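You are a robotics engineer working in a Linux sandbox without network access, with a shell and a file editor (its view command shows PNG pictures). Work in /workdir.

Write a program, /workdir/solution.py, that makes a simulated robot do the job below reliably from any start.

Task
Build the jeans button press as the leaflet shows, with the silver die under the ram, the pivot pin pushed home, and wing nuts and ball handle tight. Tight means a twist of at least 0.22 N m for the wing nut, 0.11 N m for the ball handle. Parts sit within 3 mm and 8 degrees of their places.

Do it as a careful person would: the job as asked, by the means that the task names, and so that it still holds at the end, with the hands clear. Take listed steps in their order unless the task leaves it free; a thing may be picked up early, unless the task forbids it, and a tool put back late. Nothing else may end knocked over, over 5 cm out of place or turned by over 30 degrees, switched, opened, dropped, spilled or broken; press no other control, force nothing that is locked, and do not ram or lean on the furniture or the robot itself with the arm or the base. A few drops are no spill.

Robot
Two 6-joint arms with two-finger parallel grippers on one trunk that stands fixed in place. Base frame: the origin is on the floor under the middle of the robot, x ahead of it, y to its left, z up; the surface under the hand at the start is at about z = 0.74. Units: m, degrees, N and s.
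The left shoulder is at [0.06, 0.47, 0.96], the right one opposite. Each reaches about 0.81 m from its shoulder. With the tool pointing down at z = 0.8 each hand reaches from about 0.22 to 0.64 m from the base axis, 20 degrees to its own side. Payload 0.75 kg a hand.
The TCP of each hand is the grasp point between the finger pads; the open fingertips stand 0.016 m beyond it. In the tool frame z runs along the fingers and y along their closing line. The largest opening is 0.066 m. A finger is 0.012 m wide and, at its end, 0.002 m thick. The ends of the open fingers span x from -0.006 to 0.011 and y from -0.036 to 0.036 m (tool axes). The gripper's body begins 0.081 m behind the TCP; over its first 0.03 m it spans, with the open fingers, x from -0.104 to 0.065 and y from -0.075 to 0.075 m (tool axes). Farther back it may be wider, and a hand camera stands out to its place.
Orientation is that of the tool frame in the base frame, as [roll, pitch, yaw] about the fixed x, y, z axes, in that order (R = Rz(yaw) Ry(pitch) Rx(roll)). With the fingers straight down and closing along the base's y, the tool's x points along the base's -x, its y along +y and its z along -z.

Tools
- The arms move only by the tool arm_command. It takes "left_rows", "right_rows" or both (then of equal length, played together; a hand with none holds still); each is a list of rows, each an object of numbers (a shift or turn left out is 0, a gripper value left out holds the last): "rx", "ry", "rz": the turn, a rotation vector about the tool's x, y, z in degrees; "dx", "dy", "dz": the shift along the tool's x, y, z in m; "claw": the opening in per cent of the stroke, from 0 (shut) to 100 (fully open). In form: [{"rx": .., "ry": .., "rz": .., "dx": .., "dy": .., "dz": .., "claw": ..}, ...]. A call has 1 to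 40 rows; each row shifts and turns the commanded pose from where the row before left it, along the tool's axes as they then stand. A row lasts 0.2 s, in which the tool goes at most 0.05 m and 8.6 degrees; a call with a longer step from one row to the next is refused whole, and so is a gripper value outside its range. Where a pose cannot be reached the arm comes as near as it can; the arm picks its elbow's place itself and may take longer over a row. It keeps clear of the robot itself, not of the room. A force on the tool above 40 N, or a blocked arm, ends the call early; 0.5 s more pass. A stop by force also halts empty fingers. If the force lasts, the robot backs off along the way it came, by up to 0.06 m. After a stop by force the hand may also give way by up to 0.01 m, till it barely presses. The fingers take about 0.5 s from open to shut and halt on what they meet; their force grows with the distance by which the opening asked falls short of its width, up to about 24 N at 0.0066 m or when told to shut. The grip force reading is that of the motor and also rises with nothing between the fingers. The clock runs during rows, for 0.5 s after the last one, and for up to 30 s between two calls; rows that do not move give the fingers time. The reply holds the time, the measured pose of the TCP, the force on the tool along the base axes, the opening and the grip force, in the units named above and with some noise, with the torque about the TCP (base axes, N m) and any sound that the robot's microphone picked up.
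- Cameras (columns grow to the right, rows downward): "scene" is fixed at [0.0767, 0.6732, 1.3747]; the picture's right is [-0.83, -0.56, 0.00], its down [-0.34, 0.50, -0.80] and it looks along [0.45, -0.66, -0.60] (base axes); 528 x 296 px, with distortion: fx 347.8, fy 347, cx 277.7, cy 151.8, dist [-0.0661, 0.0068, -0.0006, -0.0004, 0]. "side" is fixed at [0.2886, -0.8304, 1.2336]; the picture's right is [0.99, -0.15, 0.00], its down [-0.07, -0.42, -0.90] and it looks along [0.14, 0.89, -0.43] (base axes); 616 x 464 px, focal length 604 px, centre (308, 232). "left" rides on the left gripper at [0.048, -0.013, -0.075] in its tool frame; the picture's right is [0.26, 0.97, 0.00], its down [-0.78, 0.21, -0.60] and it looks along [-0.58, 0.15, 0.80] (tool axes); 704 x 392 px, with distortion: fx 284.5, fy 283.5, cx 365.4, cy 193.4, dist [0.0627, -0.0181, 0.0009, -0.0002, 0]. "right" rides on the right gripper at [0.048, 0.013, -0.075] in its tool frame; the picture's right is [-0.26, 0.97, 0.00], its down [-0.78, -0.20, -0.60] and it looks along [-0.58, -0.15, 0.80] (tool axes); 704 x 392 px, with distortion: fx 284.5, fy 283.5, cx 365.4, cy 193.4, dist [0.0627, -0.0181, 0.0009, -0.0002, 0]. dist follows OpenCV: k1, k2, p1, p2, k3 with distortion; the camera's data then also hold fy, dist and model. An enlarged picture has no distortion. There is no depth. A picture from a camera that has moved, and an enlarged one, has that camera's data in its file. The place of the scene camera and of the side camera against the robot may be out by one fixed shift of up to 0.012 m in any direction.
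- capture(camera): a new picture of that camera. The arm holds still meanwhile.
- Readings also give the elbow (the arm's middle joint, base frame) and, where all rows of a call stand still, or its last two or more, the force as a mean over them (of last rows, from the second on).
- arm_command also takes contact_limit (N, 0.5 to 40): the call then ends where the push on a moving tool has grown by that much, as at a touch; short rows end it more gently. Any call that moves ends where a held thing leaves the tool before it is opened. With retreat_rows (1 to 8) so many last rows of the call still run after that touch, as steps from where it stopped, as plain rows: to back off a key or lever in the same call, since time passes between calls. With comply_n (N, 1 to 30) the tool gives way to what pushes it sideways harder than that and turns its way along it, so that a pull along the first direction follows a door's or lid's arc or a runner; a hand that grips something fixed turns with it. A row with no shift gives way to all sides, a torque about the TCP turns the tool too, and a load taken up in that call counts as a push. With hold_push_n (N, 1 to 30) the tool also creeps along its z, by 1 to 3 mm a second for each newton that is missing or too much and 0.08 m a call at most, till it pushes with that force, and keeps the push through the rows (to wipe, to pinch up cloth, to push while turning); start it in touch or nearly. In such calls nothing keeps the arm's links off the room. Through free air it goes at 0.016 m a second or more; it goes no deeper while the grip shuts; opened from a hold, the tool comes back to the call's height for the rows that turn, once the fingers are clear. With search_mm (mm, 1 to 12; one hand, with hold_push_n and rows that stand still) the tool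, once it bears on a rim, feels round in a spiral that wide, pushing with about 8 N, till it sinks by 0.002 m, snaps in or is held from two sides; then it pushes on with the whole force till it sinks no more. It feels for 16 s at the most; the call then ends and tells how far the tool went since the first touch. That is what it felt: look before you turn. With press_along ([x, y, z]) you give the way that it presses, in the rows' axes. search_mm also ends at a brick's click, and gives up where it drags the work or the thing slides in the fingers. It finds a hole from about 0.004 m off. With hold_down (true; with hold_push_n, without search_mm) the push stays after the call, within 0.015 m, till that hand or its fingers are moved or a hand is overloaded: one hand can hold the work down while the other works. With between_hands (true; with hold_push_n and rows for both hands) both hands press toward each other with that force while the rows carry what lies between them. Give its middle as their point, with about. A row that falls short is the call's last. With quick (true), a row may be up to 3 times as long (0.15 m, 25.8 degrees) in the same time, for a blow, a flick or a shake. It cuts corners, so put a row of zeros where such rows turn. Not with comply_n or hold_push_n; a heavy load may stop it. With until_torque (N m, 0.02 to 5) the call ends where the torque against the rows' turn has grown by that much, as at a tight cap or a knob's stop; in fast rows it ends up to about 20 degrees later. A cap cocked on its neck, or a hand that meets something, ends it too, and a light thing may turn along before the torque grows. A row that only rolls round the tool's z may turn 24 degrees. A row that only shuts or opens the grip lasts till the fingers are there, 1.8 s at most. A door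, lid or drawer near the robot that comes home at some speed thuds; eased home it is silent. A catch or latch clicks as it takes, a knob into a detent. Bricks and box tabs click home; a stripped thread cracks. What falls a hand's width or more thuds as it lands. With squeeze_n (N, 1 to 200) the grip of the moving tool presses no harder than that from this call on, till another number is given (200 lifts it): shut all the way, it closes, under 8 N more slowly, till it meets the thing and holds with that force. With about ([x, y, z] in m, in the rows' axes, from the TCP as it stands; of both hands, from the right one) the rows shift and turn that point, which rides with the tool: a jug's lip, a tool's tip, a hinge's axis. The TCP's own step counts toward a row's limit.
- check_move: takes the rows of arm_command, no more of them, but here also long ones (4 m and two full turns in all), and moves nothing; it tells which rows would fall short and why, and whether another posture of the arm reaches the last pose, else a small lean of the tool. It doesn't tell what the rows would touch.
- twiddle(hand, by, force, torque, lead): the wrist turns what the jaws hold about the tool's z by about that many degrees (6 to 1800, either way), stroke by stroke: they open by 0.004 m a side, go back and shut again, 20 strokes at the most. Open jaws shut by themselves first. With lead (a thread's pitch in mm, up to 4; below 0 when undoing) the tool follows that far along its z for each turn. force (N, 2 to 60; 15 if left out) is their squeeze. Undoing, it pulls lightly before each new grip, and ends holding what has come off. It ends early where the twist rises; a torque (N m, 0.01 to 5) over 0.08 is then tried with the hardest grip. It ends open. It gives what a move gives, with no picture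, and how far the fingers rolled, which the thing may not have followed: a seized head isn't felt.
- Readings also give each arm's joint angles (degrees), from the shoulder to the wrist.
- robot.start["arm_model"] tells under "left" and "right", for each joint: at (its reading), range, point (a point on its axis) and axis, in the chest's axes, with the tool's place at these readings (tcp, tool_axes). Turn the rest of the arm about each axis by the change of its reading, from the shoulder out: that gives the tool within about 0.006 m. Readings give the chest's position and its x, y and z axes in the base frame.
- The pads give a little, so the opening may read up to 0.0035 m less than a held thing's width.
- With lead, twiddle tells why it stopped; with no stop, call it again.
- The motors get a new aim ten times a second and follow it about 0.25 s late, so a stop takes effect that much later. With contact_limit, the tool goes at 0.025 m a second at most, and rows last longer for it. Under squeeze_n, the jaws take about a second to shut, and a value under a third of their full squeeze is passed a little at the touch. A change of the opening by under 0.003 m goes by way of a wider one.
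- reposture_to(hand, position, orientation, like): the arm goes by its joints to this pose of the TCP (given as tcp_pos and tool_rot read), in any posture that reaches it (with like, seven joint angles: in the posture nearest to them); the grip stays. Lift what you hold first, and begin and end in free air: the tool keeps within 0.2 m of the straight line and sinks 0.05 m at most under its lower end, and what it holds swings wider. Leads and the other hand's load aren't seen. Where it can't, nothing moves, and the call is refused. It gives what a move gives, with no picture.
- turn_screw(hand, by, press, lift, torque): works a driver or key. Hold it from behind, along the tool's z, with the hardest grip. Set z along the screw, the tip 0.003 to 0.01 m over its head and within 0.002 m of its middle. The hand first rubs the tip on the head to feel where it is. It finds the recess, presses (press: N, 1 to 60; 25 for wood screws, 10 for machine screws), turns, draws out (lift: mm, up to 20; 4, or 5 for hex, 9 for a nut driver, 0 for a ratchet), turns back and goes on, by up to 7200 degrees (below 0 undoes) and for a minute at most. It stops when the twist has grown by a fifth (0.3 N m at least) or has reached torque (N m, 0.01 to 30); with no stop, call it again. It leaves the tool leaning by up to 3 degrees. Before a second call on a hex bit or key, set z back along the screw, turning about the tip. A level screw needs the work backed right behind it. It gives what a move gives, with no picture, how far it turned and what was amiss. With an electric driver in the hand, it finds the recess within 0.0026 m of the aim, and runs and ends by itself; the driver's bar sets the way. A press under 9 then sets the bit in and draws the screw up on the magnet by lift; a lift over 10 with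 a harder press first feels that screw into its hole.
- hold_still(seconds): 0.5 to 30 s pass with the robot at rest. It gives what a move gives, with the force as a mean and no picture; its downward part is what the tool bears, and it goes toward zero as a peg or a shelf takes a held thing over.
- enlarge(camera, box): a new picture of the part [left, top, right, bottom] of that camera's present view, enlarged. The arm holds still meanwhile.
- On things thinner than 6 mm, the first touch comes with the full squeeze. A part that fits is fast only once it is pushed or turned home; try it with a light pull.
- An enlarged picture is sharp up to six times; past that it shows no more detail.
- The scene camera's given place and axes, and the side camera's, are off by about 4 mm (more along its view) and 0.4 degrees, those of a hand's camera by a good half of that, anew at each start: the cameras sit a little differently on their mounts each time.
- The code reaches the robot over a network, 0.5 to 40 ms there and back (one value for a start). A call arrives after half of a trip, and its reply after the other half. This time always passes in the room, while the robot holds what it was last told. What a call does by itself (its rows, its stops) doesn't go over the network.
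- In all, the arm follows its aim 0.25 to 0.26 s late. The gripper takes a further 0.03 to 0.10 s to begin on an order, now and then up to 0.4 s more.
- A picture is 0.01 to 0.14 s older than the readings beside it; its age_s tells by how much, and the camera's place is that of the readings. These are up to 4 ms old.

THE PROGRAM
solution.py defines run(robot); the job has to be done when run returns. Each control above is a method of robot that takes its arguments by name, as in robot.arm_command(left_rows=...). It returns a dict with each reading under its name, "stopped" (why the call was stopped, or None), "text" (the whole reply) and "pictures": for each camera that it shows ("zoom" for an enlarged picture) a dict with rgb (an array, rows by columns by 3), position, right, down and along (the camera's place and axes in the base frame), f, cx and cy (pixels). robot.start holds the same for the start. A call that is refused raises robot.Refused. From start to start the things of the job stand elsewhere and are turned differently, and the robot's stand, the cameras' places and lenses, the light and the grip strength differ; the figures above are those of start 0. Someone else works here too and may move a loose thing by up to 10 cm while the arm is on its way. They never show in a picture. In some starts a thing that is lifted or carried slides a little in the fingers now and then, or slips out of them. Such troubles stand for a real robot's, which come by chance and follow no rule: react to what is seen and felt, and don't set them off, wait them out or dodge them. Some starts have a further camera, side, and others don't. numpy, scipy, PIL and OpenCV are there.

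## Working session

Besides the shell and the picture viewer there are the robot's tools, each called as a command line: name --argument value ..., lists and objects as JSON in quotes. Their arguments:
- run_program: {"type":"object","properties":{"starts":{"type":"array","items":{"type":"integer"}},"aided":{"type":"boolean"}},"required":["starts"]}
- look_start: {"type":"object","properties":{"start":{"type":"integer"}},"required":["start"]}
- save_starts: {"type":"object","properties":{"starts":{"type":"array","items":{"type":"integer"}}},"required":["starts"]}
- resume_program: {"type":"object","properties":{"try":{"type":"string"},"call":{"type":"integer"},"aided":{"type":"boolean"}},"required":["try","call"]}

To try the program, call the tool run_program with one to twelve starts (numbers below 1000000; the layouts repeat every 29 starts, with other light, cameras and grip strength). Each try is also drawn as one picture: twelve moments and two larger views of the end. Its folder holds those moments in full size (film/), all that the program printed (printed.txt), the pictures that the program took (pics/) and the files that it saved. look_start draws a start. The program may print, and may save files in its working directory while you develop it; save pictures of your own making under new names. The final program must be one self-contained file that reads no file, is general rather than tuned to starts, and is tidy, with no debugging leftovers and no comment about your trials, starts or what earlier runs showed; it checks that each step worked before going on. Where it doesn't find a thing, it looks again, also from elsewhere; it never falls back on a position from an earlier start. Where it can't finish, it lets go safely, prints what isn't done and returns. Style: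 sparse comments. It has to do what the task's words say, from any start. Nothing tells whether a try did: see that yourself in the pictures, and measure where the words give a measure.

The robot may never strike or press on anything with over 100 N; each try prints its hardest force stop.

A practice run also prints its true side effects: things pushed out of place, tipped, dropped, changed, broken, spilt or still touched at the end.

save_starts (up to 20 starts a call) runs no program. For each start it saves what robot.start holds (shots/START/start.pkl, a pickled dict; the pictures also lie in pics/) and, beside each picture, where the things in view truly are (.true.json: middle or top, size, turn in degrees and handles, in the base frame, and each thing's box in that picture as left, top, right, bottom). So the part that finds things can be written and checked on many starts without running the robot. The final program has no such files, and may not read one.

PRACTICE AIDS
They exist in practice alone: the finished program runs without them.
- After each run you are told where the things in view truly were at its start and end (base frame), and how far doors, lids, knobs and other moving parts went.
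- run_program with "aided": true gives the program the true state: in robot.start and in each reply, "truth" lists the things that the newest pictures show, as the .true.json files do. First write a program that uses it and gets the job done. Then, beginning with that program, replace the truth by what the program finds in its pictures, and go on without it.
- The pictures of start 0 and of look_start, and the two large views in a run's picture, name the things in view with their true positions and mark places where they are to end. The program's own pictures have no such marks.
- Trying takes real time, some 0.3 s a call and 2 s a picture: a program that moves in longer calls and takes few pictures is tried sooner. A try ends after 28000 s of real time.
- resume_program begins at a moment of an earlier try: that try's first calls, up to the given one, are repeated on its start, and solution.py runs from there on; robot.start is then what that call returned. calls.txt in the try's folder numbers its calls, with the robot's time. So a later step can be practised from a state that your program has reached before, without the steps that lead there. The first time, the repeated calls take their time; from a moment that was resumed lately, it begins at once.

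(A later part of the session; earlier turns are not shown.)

```bash
cd /workdir && sed -n 1,250p src/job.py
```

```text
PARK = (0.24, 0.52, 1.05)
TIGHT = {'wing nut': 0.22, 'ball': 0.11}
LOOSE = ('lever', 'pin', 'ball')


class Seat:
    """Where a part belongs on its target (mm), how deep it goes past the rim, and how far off it still finds its way in."""

    def __init__(self, kind, target, place, depth, capture, short=0.0, lead=(0, 0, 0), R=None):
        self.kind, self.target, self.local = kind, target, at(np.eye(4), *place, R)
        self.depth, self.capture, self.short, self.lead = depth / 1000, capture / 1000, short / 1000, np.divide(lead, 1000)
        self.twist = {'frame': 0.4, 'lever': 1.0}.get(kind, 6) * DEG
        self.slant = {'frame': 1.0, 'ram': 1.2, 'lever': 1.5, 'pin': 1.5}.get(kind, 2.5) * DEG

    @property
    def P(self):
        return self.target.T @ self.local

    @property
    def way(self):
        return -self.P[:3, 2]

    def judge(self, stance, space):
        """What it costs that a threaded part cannot be turned far from this stance."""
        return 0.3 * (10 - len(arc(space, stance.T, stance.q, stance.P, stance.opening, 10))) if self.kind in TIGHT else 0.0

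    def station(self, P):
        spins, out = 1 if SPINS.get(self.kind) == 1 else 24, P[:3, 2]
        return Station(shifted(P, out * self.short), out * (self.depth - self.short + 0.012), spins, 0.003, seat=self.judge)


class Builder:
    def __init__(self, robot):
        self.robot = robot
        self.arms = [Arm(robot, side) for side in ('left', 'right')]
        self.scene = scene = Scene()
        base, frame, lever = scene.base, scene.frame, scene.parts[10]
        self.seats = (
            [Seat('frame', base, (5, 13, 20), 19, 1.3)]
            + [Seat('washer', base, (x, 13, 29.9), 9.1, 1.6, 4.5) for x in (-80, 90)]
            + [Seat('wing nut', base, (x, 13, 31.9), 7.1, 1.4, 5.5) for x in (-80, 90)]
            + [Seat('silver die', frame, (-30, 0, 0.5), 9.4, 1.2), Seat('brass die', base, (-45, -35, 10.6), 9.4, 1.2),
               Seat('black die', base, (15, -35, 10.6), 9.4, 1.2), Seat('spring', frame, (-30.2, 0, 109), 6, 1.8),
               Seat('ram', frame, (-30.2, 0, 62), 73, 1.8), Seat('lever', frame, (-40.2, 0, 148.2), 21.8, 0.9, lead=(68, 0, 0)),
               Seat('pin', frame, (28, 17.6, 158.2), 31, 1.4, 7, R=rot([math.pi / 2, 0, 0])), Seat('ball', lever, (-72, 0, 7.7), 8.3, 1.4, 6.7)])

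    def space(self, arm, *but):
        return Space(self.scene, arm, self.scene.points(*but))

    def go(self, arm, q):
        part, G = arm.held or (None, None)
        space = self.space(arm, part)
        if not arm.in_step:
            arm.resync()
        path = arm.heavy and space.carry(arm.q, q, arm.hold, G) or space.route(arm.q, q, arm.width, part and (part.shape, G))
        if path is None:
            stash(noway=(arm.side, arm.q, q, arm.width, part and (part.kind, G)), errors=arm.errors, parts=[(p.kind, p.T) for p in self.scene.things(part)])
            raise Setback('no free way')
        note('go', arm.side, len(path), np.degrees(q))
        arm.parked = False
        arm.drive(path, pace=0.025 if part else 0.04, corners=len(path) < 12)
        if np.abs(arm.q - q).max() > 4 * DEG:
            note('  MISS', (arm.tool[:3, 3] - arm.fk(q)[:3, 3]) * 1e3, np.degrees(arm.q - q))

    def parking(self, arm):
        return arm.ik(pose(tool_axes(0.3 * arm.sign, 0), np.multiply(PARK, (1, arm.sign, 1))))

    def use(self, arm):
        for other in self.arms:
            if other is not arm and not other.parked:
                self.go(other, self.parking(other))
                other.parked = True

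    def blockers(self, part, eye, T):
        found, ray = [], apply(T, part.shape.middle) - eye
        for other in self.scene.things(part):
            share = np.clip((other.centre - eye) @ ray / (ray @ ray), 0, 1)
            if np.linalg.norm(other.centre - eye - share * ray) < other.shape.radius + part.shape.radius:
                found.append((other.shape, other.T, -0.0002))
        return found

    def refit(self, part, views, prior, reach=0.004, **options):
        views = [view for view in views if view]
        T, share, count = fit_shape(views, part.shape, part.T, prior, reach, self.blockers(part, views[0].T[:3, 3], part.T), **options)
        pivot = options.get('pivot', part.shape.middle)
        note('  fit', part.kind, (apply(T, pivot) - apply(part.T, pivot)) * 1e3, np.degrees(rotvec(T[:3, :3] @ part.T[:3, :3].T)), share, count)
        stash(kind=part.kind, T0=part.T, T=T, views=[(v.T, v.n) for v in views])
        return T, share, count

    def widest(self, arm, poses, least, *but):
        """The widest useful opening that is free at these poses."""
        space = self.space(arm, *but)
        need = min([0.004] + [space.gap(T, least) - 0.0003 for T in poses])
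        for opening in np.minimum(least + np.array([0.014, 0.009, 0.004]), STROKE):
            if min(space.gap(T, opening) for T in poses) > need:
                return opening
        return least

    def pick(self, part, stance):
        hold, arm = stance.hold, stance.hold.arm
        self.use(arm)
        self.go(arm, stance.q_entry)
        opening = self.widest(arm, [between(stance.T, stance.entry, k / 2) for k in range(3)], stance.opening, part)
        arm.jaws(opening)
        offset = inv(part.T) @ stance.P
        view = arm.zoom(apply(part.T, part.shape.corners))
        part.T, share, count = self.refit(part, [view], leeway((3, 3, 0.4), (0.3, 0.3, 8)))
        if share < 0.45:
            raise Setback('the %s is not where it was' % part.kind)
        if part.kind not in SPINS:
            part.T = matched(part.T, stance.P @ inv(offset))
        P = part.T @ offset
        T = P @ inv(hold.G)
        self.reach(arm, T, hold.entry)
        arm.jaws(0)
        note('  width', arm.width * 1e3, 'of', hold.width * 1e3, 'off', apply(inv(T), arm.tool[:3, 3]) * 1e3)
        if not hold.width - 0.005 < arm.width < hold.width + 0.003:
            raise Setback('missed the ' + part.kind)
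        lying = part.T if part.kind == 'lever' else matched(part.T, P)
        slip = apply(inv(arm.tool) @ lying, hold.centre) - apply(hold.G, hold.centre)
        arm.held, arm.hold = (part, shifted(hold.G, slip * (1, 0, 1))), hold
        if arm.heavy:
            arm.drive([arm.turned_to(arm.q[:3] - (0, 0, k * 0.02), arm.tool[:3, :3], arm.q) for k in range(1, 6)], free=False)
        else:
            arm.slide(shifted(arm.tool, stance.rise), pace=0.008)
        self.gauge(arm)

    def reach(self, arm, T, entry):
        """Brings the open fingers round a part."""
        for back, pace in ((entry - 0.014, 0.012), (0.014, 0.008), (0.002, 0.005)):
            arm.slide(shifted(T, -T[:3, 2] * back), pace=pace)
            note('   reach', apply(inv(shifted(T, -T[:3, 2] * back)), arm.tool[:3, 3]) * 1e3)
            if back > 0.01 and not arm.settle(shifted(T, -T[:3, 2] * back), 0.0035):
                raise Setback('something is in the way')
        arm.settle(T)

    def gauge(self, arm):
        """Measures how the part sits in the fingers."""
        (part, G), centre = arm.held, arm.hold.centre
        view = arm.zoom(apply(arm.tool @ G, part.shape.corners), 0.008)
        axes, blockers = view.tool[:3, :3], self.blockers(part, view.T[:3, 3], view.tool @ G)
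        prior = leeway((1, 0.3, 0.7), (1, 1.5, 1), axes)
        if len(edge_points(view, part.shape, view.tool @ G, blockers, 260)[0]) < 0.7 * len(edge_points(view, part.shape, view.tool @ G, (), 260)[0]):
            note('  gauge: hidden')
            return

        def tried(pivot, x, z, spin=0):
            start = shifted(turned(view.tool @ G @ pose(rot_z(spin * DEG)), apply(view.tool @ G, centre), axes[:, 1] * pivot * DEG), axes @ (x, 0, z) / 1000)
            T, share, _ = fit_shape([view], part.shape, start, prior, 0.003, blockers, pivot=centre)
            return share - 0.008 * abs(pivot) ** 0.8 - 0.01 * math.hypot(x, z), share, T

        fits = [tried(pivot, 0, 0, spin) for pivot in (0, -8, 8) for spin in range(0, 60, 6 if part.kind == 'pin' else 60)]
        if max(fit[1] for fit in fits) < 0.6:
            fits += [tried(*start) for start in itertools.product(range(-36, 37, 9), (-5, 0, 5), (-5, 0, 5, 10))]
        _, share, part.T = max(fits, key=lambda fit: fit[0])
        T0 = view.tool @ G
        note('  gauge', part.kind, (apply(part.T, centre) - apply(T0, centre)) @ axes * 1e3, np.degrees(rotvec(part.T[:3, :3] @ T0[:3, :3].T)) @ axes, share, len(fits))
        stash(kind=part.kind, T0=T0, T=part.T, views=[(view.T, view.n)])
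        if share < 0.35:
            raise Setback('the %s cannot be made out in the fingers' % part.kind)
        arm.held = part, inv(view.tool) @ part.T

    def aim(self, arm, target, point):
        """Measures where the press and the target on it lie as this arm sees them."""
        views = [view for view in (arm.look(), arm.zoom([point], 0.03)) if view]
        base, held = self.scene.base, [(arm.held[0].shape, views[0].tool @ arm.held[1], 0.0005)] if arm.held else []
        built = [base] + [part for part in self.scene.parts if part.built]
        shape = joined([(part.shape, inv(base.T) @ part.T) for part in built if part.kind not in LOOSE and part.kind != 'wing nut'])
        pivot, held = apply(inv(base.T), point), held + [(part.shape, part.T, 0.001) for part in built if part.kind in LOOSE and part is not target]
        T = fit_shape(views[:1], shape, base.T, leeway((3, 3, 0.7), (0.2, 0.2, 2)), 0.007, held, 500, pivot)[0]
        T, share, count = fit_shape(views, shape, T, leeway((1, 1, 0.7), (0.2, 0.2, 1)), 0.0015, held, 500, pivot)
        change = T @ inv(base.T)
        note('  aim', (apply(change, point) - point) * 1e3, np.degrees(rotvec(change[:3, :3])), share, count)
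        for part in built:
            part.T = change @ part.T
        others = held + [(part.shape, part.T, -0.0002) for part in built if part is not target and part.kind not in LOOSE]
        pivot = apply(inv(target.T), point)
        if target.kind == 'lever':
            T, share, count = self.fit_lever(views, others, pivot)
        else:
            T, share, count = fit_shape(views, target.shape, target.T, leeway(0.4, (0.15, 0.15, 0.4)), 0.001, others, 500, pivot)
        note('  aim', target.kind, (apply(T, pivot) - point) * 1e3, np.degrees(rotvec(T[:3, :3] @ target.T[:3, :3].T)), share, count)
        stash(kind=target.kind, T0=target.T, T=T, views=[(v.T, v.n) for v in views])
        target.T = T

    def fit_lever(self, views, blockers, pivot):
        """The lever's pose in the fork, where it has some play."""
        P, fits = self.seats[10].P, []
        prior, hole = leeway(3, (1, 1.5, 1.5), P[:3, :3]), apply(P, self.seats[10].lead + (0, 0, 0.01))
        for yaw, pitch, along in itertools.product((0, -1.7, 1.7), (0, -1.5, 1.5), (0, -3, 3)):
            start = turned(at(P, along, 0, 0), hole, P[:3, :3] @ np.radians([0, pitch, yaw]))
            fits.append(fit_shape(views, SHAPES['lever'], start, prior, 0.003, blockers, 400, pivot, P))
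        return max(fits, key=lambda fit: fit[1])

    def hover(self, arm, T, way):
        """Brings the tool to a little before T, so that it comes on from there."""
        gap = (T[:3, 3] - arm.tool[:3, 3]) @ way
        if arm.heavy:
            if gap < 0.008:
                arm.drive([arm.turned_to(arm.q[:3] - (0, 0, (0.013 - gap) / Chain.FORE), arm.tool[:3, :3], arm.q)])
            return
        if gap < 0.011:
            arm.slide(shifted(arm.tool, way * (gap - 0.016)), pace=0.006)
        arm.slide(shifted(T, -way * 0.009), pace=0.004)

    def probe(self, arm, seat, P):
        """Feeds the held part toward P, its pose at the rim; returns whether it went in, and where it met the rim."""
        way, G = seat.way, arm.held[1]
        T, point = P @ inv(G), apply(G, seat.lead)
        self.hover(arm, T, way)
        side = np.linalg.svd([way])[2][1:]
        stalls, fixes, met, trace = 0, 0, None, []
        for _ in range(45):
            shift, turn = arm.miss(T, point)
            swing = arm.levers(point)[:3, 1]
            line = unit(swing) if unit(swing) @ way > 0.8 else way
            gap = shift @ way
            aside = shift - line * gap / (line @ way)
            trace.append('%.1f/%.1f' % (np.linalg.norm(aside) * 1e3, gap * 1e3))
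            if stalls < 3 and (gap > -0.001 or met is None):
                met = way * gap - shift
            if gap < -0.0025 or stalls > 8:
                break
            askew = abs(turn @ way) > seat.twist or np.linalg.norm(turn - way * (turn @ way)) > seat.slant
            care = weights(0.3, 0.5 * seat.slant / DEG, line, 2.5, 0.6 * seat.twist / DEG)
            if gap > 0.0015 and fixes < 14 and (askew or np.linalg.norm(aside) > 0.0006 + 0.1 * max(gap - 0.004, 0)):
                arm.nudge(aside + line * min(gap - 0.004, 0), turn, point, care)
                fixes += 1
                trace[-1] += 'T'
                continue
            push = np.eye(6)[1] * 0.0018 / np.linalg.norm(swing)
            if stalls > 2:
                sway = 0.002 * np.array([math.cos(2.4 * stalls), math.sin(2.4 * stalls)]) @ side + shift - way * gap
                J = arm.levers(point)[:3] * (1, line is way, line is way, 1, 1, 0)
                change = J.T @ np.linalg.solve(J @ J.T + 1e-3 * np.eye(3), sway + way * 0.0018 * (line is way))
                arm.step(change + push * (line is not way), False)
                trace[-1] += 'W'
            elif line is way:
                arm.nudge(aside * (gap > 0) + way * 0.0018, turn * (gap > 0), point, care, gap > 0.003)
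            else:
                arm.step(push, gap > 0.003, 0.7)
            gain = gap - arm.miss(T, point)[0] @ way
            stalls = stalls + 1 if stalls > 2 or (gap < 0.0025 and gain < 0.0004) else 0
        note('  probe', ' '.join(trace), 'met', met * 1e3, 'turn', np.degrees(turn))
        return gap < -0.0025 or (seat.kind in TIGHT and gap < -0.0004 and np.linalg.norm(shift - way * gap) < 0.001), met

    def feed(self, arm, seat):
        """Feeds the held part in past the rim, trying nearby places till it goes in; returns its pose when home."""
```

```bash
cd /workdir && sed -n 250,481p src/job.py; cat src/devlog.py exp/aided.py exp/e26.py
```

```text
        """Feeds the held part in past the rim, trying nearby places till it goes in; returns its pose when home."""
        way = seat.way
        side = np.linalg.svd([way])[2][1:]
        spots = np.stack(np.meshgrid(*[np.arange(-12, 13) * 0.0003] * 2), -1).reshape(-1, 2)
        chance = (1 + np.sum(spots ** 2, 1) / 0.001 ** 2) ** -2.5

        def caught(at):
            return np.exp(-(np.linalg.norm(spots - at, axis=-1) / seat.capture) ** 4)

        for attempt in range(8):
            self.gauge(arm)
            self.aim(arm, seat.target, apply(seat.P, seat.lead) - way * seat.depth)
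            P = seat.P if SPINS.get(seat.kind) == 1 else matched(seat.P, arm.tool @ arm.held[1])
            offset = spots[np.argmax(caught(spots[:, None]) @ chance)] @ side
            inside, met = self.probe(arm, seat, shifted(P, offset - way * seat.depth))
            if inside:
                return shifted(P, (offset + met) / 2)
            chance *= 1 - 0.8 * caught(side @ (offset + met))
            self.hover(arm, shifted(P, -way * (seat.depth + 0.004)) @ inv(arm.held[1]), way)
        raise Setback('the %s does not go in' % seat.kind)

    def press(self, arm, P, way, lead=(0, 0, 0), beyond=0.0015):
        """Moves the held part on toward P till it is there or stuck; returns how far it is short."""
        T, point, stalls, trace = P @ inv(arm.held[1]), apply(arm.held[1], lead), 0, []
        for _ in range(45):
            shift, turn = arm.miss(T, point)
            gap = shift @ way
            trace.append('%.1f/%.1f' % (np.linalg.norm(shift - way * gap) * 1e3, gap * 1e3))
            if gap < 0.0005 - beyond or stalls > 2 - (gap < 0.0015):
                break
            arm.nudge(0.5 * (shift - way * gap) + way * np.clip(0.6 * gap, 0.0018, 0.005), 0.5 * turn, point, weights(0.5, 1, way, 0.7, 2), False, 0.75)
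            stalls = stalls + 1 if gap - arm.miss(T, point)[0] @ way < 0.0004 else 0
        note('  press', ' '.join(trace), 'turn', np.degrees(turn))
        return gap

    def release(self, arm, opening):
        part, G = arm.held
        T = arm.tool
        part.T, arm.held = T @ G, None
        arm.jaws(opening)
        note('  let go', (arm.tool[:3, 3] - T[:3, 3]) * 1e3)
        arm.slide(shifted(T, -T[:3, 2] * arm.hold.entry), pace=0.012)

    def put_down(self, part, stance):
        hold, arm = stance.hold, stance.hold.arm
        self.go(arm, stance.q_over)
        self.gauge(arm)
        G = arm.held[1]
        P = stance.P if part.kind in SPINS else matched(stance.P, arm.tool @ G)
        self.hover(arm, P @ inv(G), -UP)
        self.press(arm, P, -UP, hold.centre, 0.001)
        self.release(arm, stance.opening)
        part.T = P
        part.T = self.refit(part, [arm.zoom(apply(P, part.shape.corners))], leeway((3, 3, 0.4), (0.3, 0.3, 8)))[0]

    def fetch(self, part, seat):
        """Brings the part to just before its seat; returns the stance there."""
        for _ in range(5):
            pick, put, last = plan_transfer(self.scene, self.arms, part, seat.station(seat.P))
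            self.pick(part, pick)
            if last:
                self.go(put.hold.arm, put.q_over)
                return put
            self.put_down(part, put)
        raise Setback('no way to bring the %s to its place' % part.kind)

    def stage(self):
        """Moves parts out from where the press will stand in the way of the hands."""
        goals = {self.scene.base: self.scene.base.T}
        for part, seat in zip(self.scene.parts, self.seats):
            P = goals[seat.target] @ seat.local
            if len(goals) > 1 and part.T is not None:
                coming = np.vstack([apply(T, other.shape.skin) for other, T in goals.items()][1:])
                move = plan_transfer(self.scene, self.arms, part, seat.station(P), coming)
                if move:
                    note('=== staging', part.kind)
                    self.pick(part, move[0])
                    self.put_down(part, move[1])
            goals[part] = P

    def insert(self, part, seat):
        put = self.fetch(part, seat)
        arm = put.hold.arm
        P = self.feed(arm, seat)
        if part.kind in TIGHT:
            self.start_thread(arm, P, put.opening)
        else:
            self.press(arm, shifted(P, -seat.way * seat.short), seat.way, seat.lead, 0 if seat.short else 0.0015)
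        held = arm.tool @ arm.held[1]
        self.release(arm, put.opening)
        part.T = seat.P if SPINS.get(part.kind) == 1 else matched(seat.P, held)
        if part.kind in TIGHT or part.kind == 'pin':
            part.T = shifted(part.T, -seat.way * seat.short)
        view = arm.zoom(apply(part.T, part.shape.corners), 0.01)
        part.T, share, count = self.refit(part, [view], leeway(1, (1, 1, 3)), 0.003)
        part.built = True
        tell(part.kind)

    def start_thread(self, arm, P, opening):
        """Turns the held part on its stud as far as the arm can, with a light push."""
        part, G = arm.held
        now = arm.tool @ G
        S = matched(shifted(P, UP * (now[2, 3] - P[2, 3] - 0.001)), now)
        path = arc(self.space(arm, part), S @ inv(G), arm.q, S, opening, 24)
        note('  start thread', len(path) * 6)
        if path:
            arm.drive(path, pace=0.014, free=False)

    def enter(self, part, seat, orbit, spin):
        """Brings the open fingers round a part that is on its stud."""
        arm = orbit.hold.arm
        self.use(arm)
        T = orbit.pose(self.axis(part, seat), spin)
        self.go(arm, arm.solve(shifted(T, -T[:3, 2] * 0.035), orbit.joints(self.axis(part, seat), spin))[0])
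        arm.jaws(SPREAD)
        self.aim(arm, self.scene.base, part.centre)
        self.watch(arm, part, seat, 0.008 if part.kind == 'ball' else 0.005)
        self.reach(arm, orbit.pose(self.axis(part, seat), spin), 0.035)

    def leave(self, arm):
        arm.slide(shifted(arm.tool, -arm.tool[:3, 2] * 0.035), pace=0.012)

    def axis(self, part, seat):
        return pose(seat.P[:3, :3], part.T[:3, 3])

    def wings(self, part, seat):
        M = inv(seat.P) @ part.T
        return math.atan2(M[1, 0], M[0, 0]) if part.kind in SPINS else None

    def watch(self, arm, part, seat, reach=0.005):
        """Measures a part on its stud."""
        start = part.T
        view = arm.zoom(apply(start, part.shape.corners), 0.012)
        blockers, prior = self.blockers(part, view.T[:3, 3], start), leeway((2, 2, 0.7), (0.4, 0.4, 12))
        fits = [fit_shape([view], part.shape, start, prior, reach, blockers)]
        if fits[0][1] < 0.62 and part.kind in SPINS:
            fits += [fit_shape([view], part.shape, start @ pose(rot_z(spin * DEG)), prior, reach, blockers) for spin in range(15, 180, 15)]
        T, share, count = max(fits, key=lambda fit: fit[1])
        note('  watch', (T[:3, 3] - start[:3, 3]) * 1e3, 'off', (T[:3, 3] - seat.P[:3, 3]) * 1e3, 'spin', math.degrees(rotvec(T[:3, :3] @ start[:3, :3].T)[2]), share, count, len(fits))
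        stash(kind=part.kind, T0=start, T=T, views=[(view.T, view.n)])
        if share < 0.3:
            raise Setback('the %s is not on its stud' % part.kind)
        part.T = matched(pose(seat.P[:3, :3], T[:3, 3]), T)

    def screw(self, part, seat):
        """Runs a part down its stud stroke by stroke, and tightens it."""
        choices = orbits([self.space(arm, part) for arm in self.arms], part.kind, seat.P)
        orbit, firm, idle = None, False, {arm: [0.08] for arm in self.arms}
        for count in range(80):
            before, (orbit, start) = orbit, best_stroke(choices, orbit, self.wings(part, seat), firm)
            arm = orbit.hold.arm
            if orbit is not before:
                if before:
                    self.leave(before.hold.arm)
                note('orbit', arm.side, orbit.hold.pitch / DEG, orbit.hold.flip, (orbit.high - orbit.low) / DEG, orbit.price)
                self.enter(part, seat, orbit, start)
                spin, start = start, max(orbit.stroke(self.wings(part, seat), firm)[0], orbit.low)
            last = self.axis(part, seat)
            arm.drive(orbit.way(last, spin, start), pace=0.03)
            self.watch(arm, part, seat)
            S = self.axis(part, seat)
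            arm.settle(orbit.pose(S, start), 0.0013, tries=4)
            arm.jaws(0, 200 if firm or part.kind == 'ball' else 8)
            width = arm.width
            if not orbit.hold.width - 0.004 < width < 0.036:
                raise Setback('missed the ' + part.kind)
            friction = np.median(idle[arm][-7:])
            goal = friction + 1.7 * TIGHT[part.kind]
            if firm:
                spin, twist = self.tighten(orbit, S, start, goal)
            else:
                spin, twist = self.run_down(orbit, S, start, (last - S)[:3, 3] * (1, 1, 0))
            note('  stroke', count, 'firm' if firm else '', 'from', (orbit.high - start) / DEG, 'by', (start - spin) / DEG, 'width', width * 1e3, arm.width * 1e3, 'twist %.2f' % twist,
                 '(%.2f)' % arm.torque[2], 'friction %.2f' % friction, 'miss', arm.miss(orbit.pose(S, spin), (0.003, 0, 0.012))[0] * 1e3, 'skew', (last - S)[:3, 3] * 1e3)
            arm.jaws(SPREAD)
            part.T = expected = part.T @ pose(rot_z(spin - start))
            self.watch(arm, part, seat)
            tell(part.kind)
            if firm and twist >= goal:
                return self.leave(arm)
            behind = (rotvec(part.T[:3, :3] @ expected[:3, :3].T)[2] + 1.2) % math.pi - 1.2 if part.kind in SPINS else 0
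            firm = twist > friction + 0.11 or behind > 40 * DEG
            if not firm:
                idle[arm].append(twist)
        raise Setback('the %s does not get tight' % part.kind)

    def run_down(self, orbit, S, start, skew):
        """One quick stroke, at whose end the arm sees the axis shifted by skew; returns the spin and the twist at its end."""
        arm = orbit.hold.arm
        try:
            arm.drive(orbit.way(S, start, orbit.low, skew), pace=0.02, free=False, until_torque=0.15)
        except Halted:
            arm.resync()
            M = inv(S) @ arm.tool @ orbit.hold.G
            return start + wrap(math.atan2(M[1, 0], M[0, 0]) - start + 1.5) - 1.5, 1.0
        return orbit.low, arm.twist

    def tighten(self, orbit, S, spin, goal):
        """One slow stroke that ends at the twist asked for, or where the fingers begin to slip off."""
        arm, twists, width = orbit.hold.arm, [0.0], 0.0
        while spin > orbit.low and len(twists) < (30 if max(twists[-3:]) > 0.16 else 12):
            before, spin = orbit.joints(S, spin), spin - 3 * DEG
            q = orbit.joints(S, spin)
            low, high = arm.band(q)
            arm._order(q + np.where(q > before, high, low))
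            twists.append(arm.twist)
            width = max(width, arm.width)
            if min(twists[-2:]) >= goal or arm.width < width - 0.0007:
                break
        note('  twists', ' '.join('%.2f' % t for t in twists[1:]))
        return spin, min(twists[-2:])

    def push_home(self, pin, seat):
        """Squeezes the pin's head toward the far cheek of the fork, which puts no load on the press."""
        frame = self.scene.frame
        short = np.clip((seat.P[:3, 3] - pin.T[:3, 3]) @ seat.way, 0, 0.012)
        arm, local, q = plan_pinch([self.space(arm, pin) for arm in self.arms], frame.T, short)
        self.use(arm)
        self.go(arm, q)
        arm.jaws(STROKE)
        self.aim(arm, frame, apply(frame.T, local[:3, 3]))
        self.reach(arm, frame.T @ local, 0.04)
        for opening in (0.054, 0.048, 0.042):
            arm.jaws(opening)
        width = arm.width
        arm.jaws(0.056)
        self.leave(arm)
        note('  pinch', width * 1e3)
        pin.T = matched(seat.P, pin.T)
        tell('pin', 'lever')
        if not 0.0445 < width < 0.0478:
            raise Setback('the pin is not home')


import pickle as _pk, time as _tm, traceback as _tb
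_LOG = []


def note(*a):
    _LOG.append(f'[{ROBOT.n}] ' + ' '.join(np.array2string(x, precision=1, suppress_small=True, max_line_width=200) if isinstance(x, np.ndarray) else f'{x:.3g}' if isinstance(x, float) else str(x) for x in a))


_STASH = []


def stash(**k):
    _STASH.append(dict(k, n=ROBOT.n))


_seen0 = Arm._seen
def _seen1(self, picture):
    v = _seen0(self, picture); v.n = ROBOT.n
    return v
Arm._seen = _seen1

NAMES = {'press base': 'base', 'press frame': 'frame', 'button die': 'silver die', 'rivet die': 'brass die', 'eyelet die': 'black die', 'return spring': 'spring', 'press ram': 'ram', 'press lever': 'lever', 'pivot pin': 'pin', 'ball handle': 'ball', 'washer': 'washer', 'wing nut': 'wing nut'}


def tell(*kinds):
    """true places relative to the base, in the frame's axes (mm)"""
    b = ROBOT.known.get('press base')
    if not b: return
    for t in ROBOT.truth or []:
        if NAMES.get(t['name']) in kinds and np.abs(np.subtract(t['centre'], b['centre'])[:2] / (.06, .13)).max() < 1:
            d = (np.array(t['centre']) - b['centre']) * 1e3
            d = rot_z(-np.radians(b['yaw'])) @ d - (5, 13, 1)
            note('   TRUE', NAMES[t['name']], d, 'yaw', t['yaw'] - b['yaw'], 'tilt', t.get('tilt'), '| base', np.array(b['centre']) * 1e3, b['yaw'])


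def checkpoint(b, name):
    S = dict(n=ROBOT.n, arms=[{k: v for k, v in a.__dict__.items() if k not in ('robot', 'chain', 'held', 'hold')} for a in b.arms],
             held=[a.held and (b.scene.parts.index(a.held[0]), a.held[1], (a.hold.kind, a.hold.grip, a.hold.pitch, a.hold.flip)) for a in b.arms],
             parts=[{k: v for k, v in p.__dict__.items() if k != 'shape'} for p in [b.scene.board, b.scene.holders, b.scene.base] + b.scene.parts],
             start=ROBOT.start0, known=ROBOT.known)
    _pk.dump(S, open(f'state_{name}.pkl', 'wb')); note('checkpoint', name)


def restore(robot, path):
    S = _pk.load(open(path, 'rb')); now = robot.start
    robot.start = robot.start0 = S['start']; robot.known = S['known']; robot.n = S['n']
    b = Builder(robot)
    for a, d, h in zip(b.arms, S['arms'], S['held']):
        a.__dict__.update(d); a.held = h and (b.scene.parts[h[0]], h[1]); a.hold = h and Hold(a, *h[2])
    for p, d in zip([b.scene.board, b.scene.holders, b.scene.base] + b.scene.parts, S['parts']): p.__dict__.update(d)
    return b


class Logged:
    def __init__(self, robot):
        self._r = robot; self.start = self.start0 = robot.start; self.Refused = robot.Refused; self.log = []; self.n = 0
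        self.log.append((0, 'start', {}, self._slim(robot.start))); self.truth = robot.start.get('truth'); self.clock = 0
        self.known = {t['name']: t for t in self.truth or []}; self.all = list(self.truth or []); self.last = None
    def _slim(self, r):
        o = {k: v for k, v in r.items() if k != 'pictures'}
        o['pictures'] = {k: {a: b for a, b in p.items() if a != 'rgb'} for k, p in r.get('pictures', {}).items()}
        return o
    def __getattr__(self, name):
        f = getattr(self._r, name)
        def call(**kw):
            r = f(**kw)
            self.n += 1
            self.log.append((self.n, name, kw, self._slim(r)))
            if 'truth' in r and r.get('pictures'):
                self.truth = r['truth']; self.known.update({t['name']: t for t in self.truth}); self.all += self.truth
            self.clock = r.get('clock', self.clock)
            if 'left_force' in r: self.last = r
            extra = [l for l in r['text'].split('\n') if l and not l.startswith(('clock', 'left_', 'right_', 'chest', 'left j', 'right j', 'truth'))] if 'clock' in r else []
            if extra or r.get('stopped'): note('   >>', name, r.get('stopped'), ' | '.join(extra)[:400])
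            return r
        return call
    def save(self):
        _pk.dump(self.log, open('log.pkl', 'wb')); _pk.dump(_STASH, open('stash.pkl', 'wb')); open('notes.txt', 'w').write('\n'.join(_LOG) + '\n')


def run(robot):
    global ROBOT
    ROBOT = Logged(robot)
    try: main(ROBOT)
    except Exception: note(_tb.format_exc()); print(_tb.format_exc()[-600:])
    finally:
        note('cpu', _tm.process_time(), 'clock', ROBOT.clock); ROBOT.save()


def survey_pose(arm, x, y, spin):
    point = np.array([x, y, BOARD_Z])
    for slant, yaw, distance in itertools.product((12, 20, 28, 36, 44), (0, 15, 30), (0.31, 0.35, 0.39)):
        T = arm.facing(point, distance, -yaw * DEG * arm.sign, slant * DEG, spin * DEG * arm.sign)
        q = arm.ik(T, reach=0.58)
        if q is not None and T[2, 3] > 0.97:
            return q


def setup(robot):
    b = Builder(robot); sc = b.scene
    for arm in b.arms:
        arm.resync()
        arm.drive([b.parking(arm)]); arm.parked = True
    c = np.array(robot.known['press base']['centre'])
    cw = np.array([round((c[0] + .013) / .02) * .02 - .013, round(c[1] / .02) * .02, BOARD_Z]); off = (cw - c) * (1, 1, 0)
    seen_views = []
    for arm in b.arms:
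        views = []
        for x, y, spin in [(-.14, .22, 0), (.1, .2, 0), (.0, .0, 0), (-.14, 0, 0), (-.08, .05, 100), (-.03, .15, -110)]:
            q = survey_pose(arm, c[0] + x, c[1] + y * arm.sign, spin)
            if q is None: continue
            arm.drive([q], pace=0.045, rest=True)
            views += [arm.look(), arm.enlarged([176, 0, 528, 196])]
        arm.drive([b.parking(arm)], pace=0.045)
        for v in views: arm.sight(v)
        arm.gauge_lens(views); arm.calibrate()
        views = [arm.locate(v) for v in views[1::2]]
        best = max((fit_shape(views, SHAPES['base'], pose(rot_z(-np.pi / 2), cw + [i * .02, j * .02, 0]), leeway([5, 5, 3], [.1, .1, 3]), 0.003, count=150)[1], i, j) for i in (-1, 0, 1) for j in (-1, 0, 1))
        arm.errors[12:14] -= np.array(best[1:]) * .02
        seen_views += [arm.locate(v) for v in views]
        note(arm.side, len(arm.sightings), best, np.degrees(arm.errors[:6]), arm.errors[9:] * 1e3)
    sc.base.T = pose(rot_z(-np.pi / 2), cw); sc.board.T = sc.holders.T = pose(None, cw + (.003, 0, 0))
    seen = []
    for t in robot.all[::-1]:
        k = NAMES.get(t['name'])
        if not k or k == 'base' or any(u['name'] == t['name'] and np.linalg.norm(np.subtract(u['centre'], t['centre'])) < .01 for u in seen): continue
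        seen.append(t)
        p = [p for p in sc.parts if p.kind == k and p.T is None][0]
        way = min(RESTS[k], key=lambda w: abs(max(np.abs(w)) - t['tilt'])) if k != 'pin' else (90, 0)
        p.T = sc.rest(k, way, np.radians(t['yaw']), t['centre'] + off)
        if k == 'washer': p.T[2, 3] += .008
        if k == 'frame' and t['tilt']: p.T = fit_shape(seen_views, p.shape, shifted(p.T, (0, 0, t['centre'][2] - p.centre[2])), leeway((2, 2, 2), (4, 4, 2)), .008, count=400)[0]
    for a in (1, 3):
        if all(p.T is not None for p in sc.parts[a:a + 2]): sc.parts[a:a + 2] = sorted(sc.parts[a:a + 2], key=lambda p: -p.T[1, 3])
    note('missing', [p.kind for p in sc.parts if p.T is None])
    return b


def mount(b, k):
    part, seat = b.scene.parts[k], b.seats[k]
    if part.T is None: return
    note('=====', part.kind, ROBOT.clock)
    b.insert(part, seat)
    if part.kind in TIGHT:
        checkpoint(b, f'{k}in'); b.screw(part, seat)
    if part.kind == 'pin':
        checkpoint(b, f'{k}in'); b.push_home(part, seat)
    checkpoint(b, str(k))


def main(robot):
    b = setup(robot); sc = b.scene
    checkpoint(b, 'survey')
    lost = [p for p in sc.parts[1:3] if p.T is None]
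    for p in lost:
        o = sc.parts[1].T; p.T = shifted(o, (0, -0.05 if o[1, 3] > sc.board.T[1, 3] + .07 else 0.05, 0))
    for k in [-1] + list(range(13)):
        try:
            mount(b, k) if k >= 0 else b.stage()
        except Exception:
            note('FAILED', k, _tb.format_exc()[-500:]); print('FAILED', k, _tb.format_exc().splitlines()[-1][:80])
            if k in (0, 9, 10): return
            for a in b.arms:
                if a.parked: continue
                a.resync()
                if a.held:
                    a.slide(shifted(a.tool, UP * 0.04), pace=0.01); p = a.held[0]
                    b.go(a, b.parking(a)); a.jaws(0.06); a.held = None; p.T = None
                else:
                    a.jaws(a.width + 0.01); a.slide(shifted(a.tool, -a.tool[:3, 2] * 0.03), pace=0.01)
    for a in b.arms: b.go(a, b.parking(a))
```

```bash
cd /workdir && sed -n 1,42p src/plan.py | head -0; sed -n 186,192p src/scene.py; sed -n 1,40p src/plan.py; cat tools.py h2.py
```

```text
        def free(q, margin):
            T = arm.fk(q)
            need = min([margin] + [least + 12 * margin * np.linalg.norm(T[:3, 3] - E[:3, 3]) for E, least in ends])
            return min(self.gap(T, hold.width, (SHAPES['frame'], G)), self.forearm(q)) >= need

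        paths = [follow(lift, turn) for lift in (0, 4, 8, 12, 17, 23) for turn in (yaw, yaw - math.copysign(2 * math.pi, yaw))]
        return next((path for margin in (0.024, 0.012) for path in paths[2:] + paths[:2] if path and all(free(q, margin) for q in path)), None)


class Hold:
    """One way to have a part in the fingers; G is the part's pose in the tool's frame."""

    def __init__(self, arm, kind, grip, pitch, flip):
        centre, axis, width, depth, self.price = grip
        y = unit(axis)
        z = rot(y * pitch) @ ((0, 1, 0) if y[2] else -UP)
        R = np.column_stack([np.cross(y * flip, z), y * flip, z])
        self.G = inv(pose(R, (centre - R @ (3.2, 0, 16.5 - depth)) / 1000))
        self.arm, self.kind, self.grip, self.pitch, self.flip = arm, kind, grip, pitch, flip
        self.centre, self.width = np.divide(centre, 1000), width / 1000
        self.corners = np.vstack([fingers(round(width) + 6).corners, palm(-arm.sign).corners])

    def fits(self):
        own, shut = apply(self.G, SHAPES[self.kind].skin), fingers(round(self.width * 1000) + 3)
        return min(shape.gap(own + (0, 0, back)).min() for shape in (shut, palm(-self.arm.sign)) for back in (0, 0.01, 0.025)) > 0

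    def entry(self):
        """How far back the fingers are clear of the part."""
        own = apply(self.G, SHAPES[self.kind].skin)
        return max(0.04, 0.028 - own[np.abs(own[:, :2]).max(1) < 0.04, 2].min())


def holds(arm, kind):
    pitches = range(-170 if kind in ('frame', 'lever') else 0, 181, 10)
    return [Hold(arm, kind, grip, pitch * DEG, flip) for grip in GRIPS[kind] for pitch in pitches for flip in (1, -1)]


def strain(arm, T, near=None):
    """How awkward one pose or many are for fine work; about 1 near a limit."""
    q, stretch, spare = arm.solve(T, near)
    bend, rise = np.abs(q[..., 4]), T[..., 2, 2]
    cost = ((np.maximum(np.maximum(stretch - 0.54, 0.27 - stretch), 0) / 0.045) ** 2 + (np.maximum(30 * DEG - bend, 0) / (18 * DEG)) ** 2
            + (np.maximum(14 * DEG - spare, 0) / (10 * DEG)) ** 2 + 0.5 * (1 + rise) + 0.05 * q[..., 3] ** 2)
    return np.where((bend < 5 * DEG) | (spare < 1 * DEG) | (stretch > 0.595) | (stretch < 0.16) | (rise > 0.2), np.inf, cost)

import pickle,glob,json,sys,os
import numpy as np
from PIL import Image
def lib(*names,**consts):
    g=dict(consts)
    for n in names: exec(compile(open(n).read(),n,'exec'),g)
    g.update(consts)
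    return g
def load_run(d):
    log=pickle.load(open(d+'/log.pkl','rb'))
    files=sorted([f for f in glob.glob(d+'/pics/*.png') if not os.path.basename(f).startswith('000')],key=lambda f:int(os.path.basename(f).split('_')[0]))
    files=files[len(files)-sum(len(e[3]['pictures']) for e in log[1:]):]
    out=[];k=0;last=log[0][3]
    for n,name,kw,r in log[1:]:
        if 'left_tcp_pos' in r: last=r
        for cam,p in r['pictures'].items():
            p=dict(p); p['file']=files[k]; k+=1
            out.append(dict(n=n,cam=kw.get('camera',cam),zoom=cam=='zoom',pic=p,state=last))
    return log,out
def rgb(p):
    p=dict(p); p['rgb']=np.array(Image.open(p['file']).convert('RGB')); return p

class Fake:
    def __init__(self,start): self.start=start
def survey_views(g,d,upto=10**9):
    """arms and views of a run, with q of each picture"""
    log,out=load_run(d)
    start=dict(log[0][3]); start['pictures']={k:rgb(dict(p,file=f'{d}/pics/000_{k}.png')) for k,p in start['pictures'].items()}
    arms={s:g['Arm'](Fake(start),s) for s in ('left','right')}
    views=[]
    for o in out:
        if o['cam'] not in arms or o['n']>upto: continue
        a=arms[o['cam']]; a.take(o['state']); v=a._seen(rgb(o['pic'])); v.zoomed=o['zoom']; v.n=o['n']; views.append(v)
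    truth={}
    for e in log:
        for t in e[3].get('truth',[]): truth.setdefault((t['name'],tuple(t['centre'])),t)
    return arms,views,list(truth.values()),start

def calibrated(g,s):
    c=pickle.load(open('tmp/cal9.pkl','rb'))[s]
    arms,views,truth,start=survey_views(g,f'runs/009_start{s}')
    for a in arms.values(): a.errors=c['errors'][a.side].copy(); a.calibrated=True
    for v in views:
        v.T=v.arm.camera(v.q,v.told); v.blockers=[(v.fingers,v.arm.fk(v.q),0.0005)]
    seen=[]
    for t in truth:
        t=dict(t); t['centre']=np.array(t['centre'])+c['off']
        if not any(u['name']==t['name'] and np.linalg.norm(u['centre']-t['centre'])<.01 for u in seen): seen.append(t)
    return arms,views,seen,c['base'],start
from tools import *
g=lib('src/kin.py','src/cam.py','src/shapes.py','src/fit.py','src/arm.py'); globals().update(g)
import time
for s in (0,1,2,3,4,6,10,12):
    d=f'runs/034_start{s}'; st=pickle.load(open(d+'/state_survey.pkl','rb'))
    arms,views,_,_=survey_views(g,d,st['n'])
    for a,dd in zip(arms.values(),st['arms']):
        t=time.time(); a.calibrate([v for v in views if v.arm is a])
        m=a._misses(a.errors); m[1:,:2]=(m[1:,:2]+.01)%.02-.01
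        print(s,a.side[0],len(a.sightings),'dq',np.round(np.degrees(a.errors[:6]),1),'cam',np.round(a.errors[9:12]*1e3,1),np.round(np.degrees(a.errors[6:9]),1),'z',round(a.errors[14]*1e3,1),'tilt',np.round(np.degrees(a.errors[15:]),1),'tip',np.round(m[0,:3]*1e3,1),'rms',np.round(np.sqrt((m[1:,:3]**2).mean(0))*1e3,1),round(time.time()-t,1))
```

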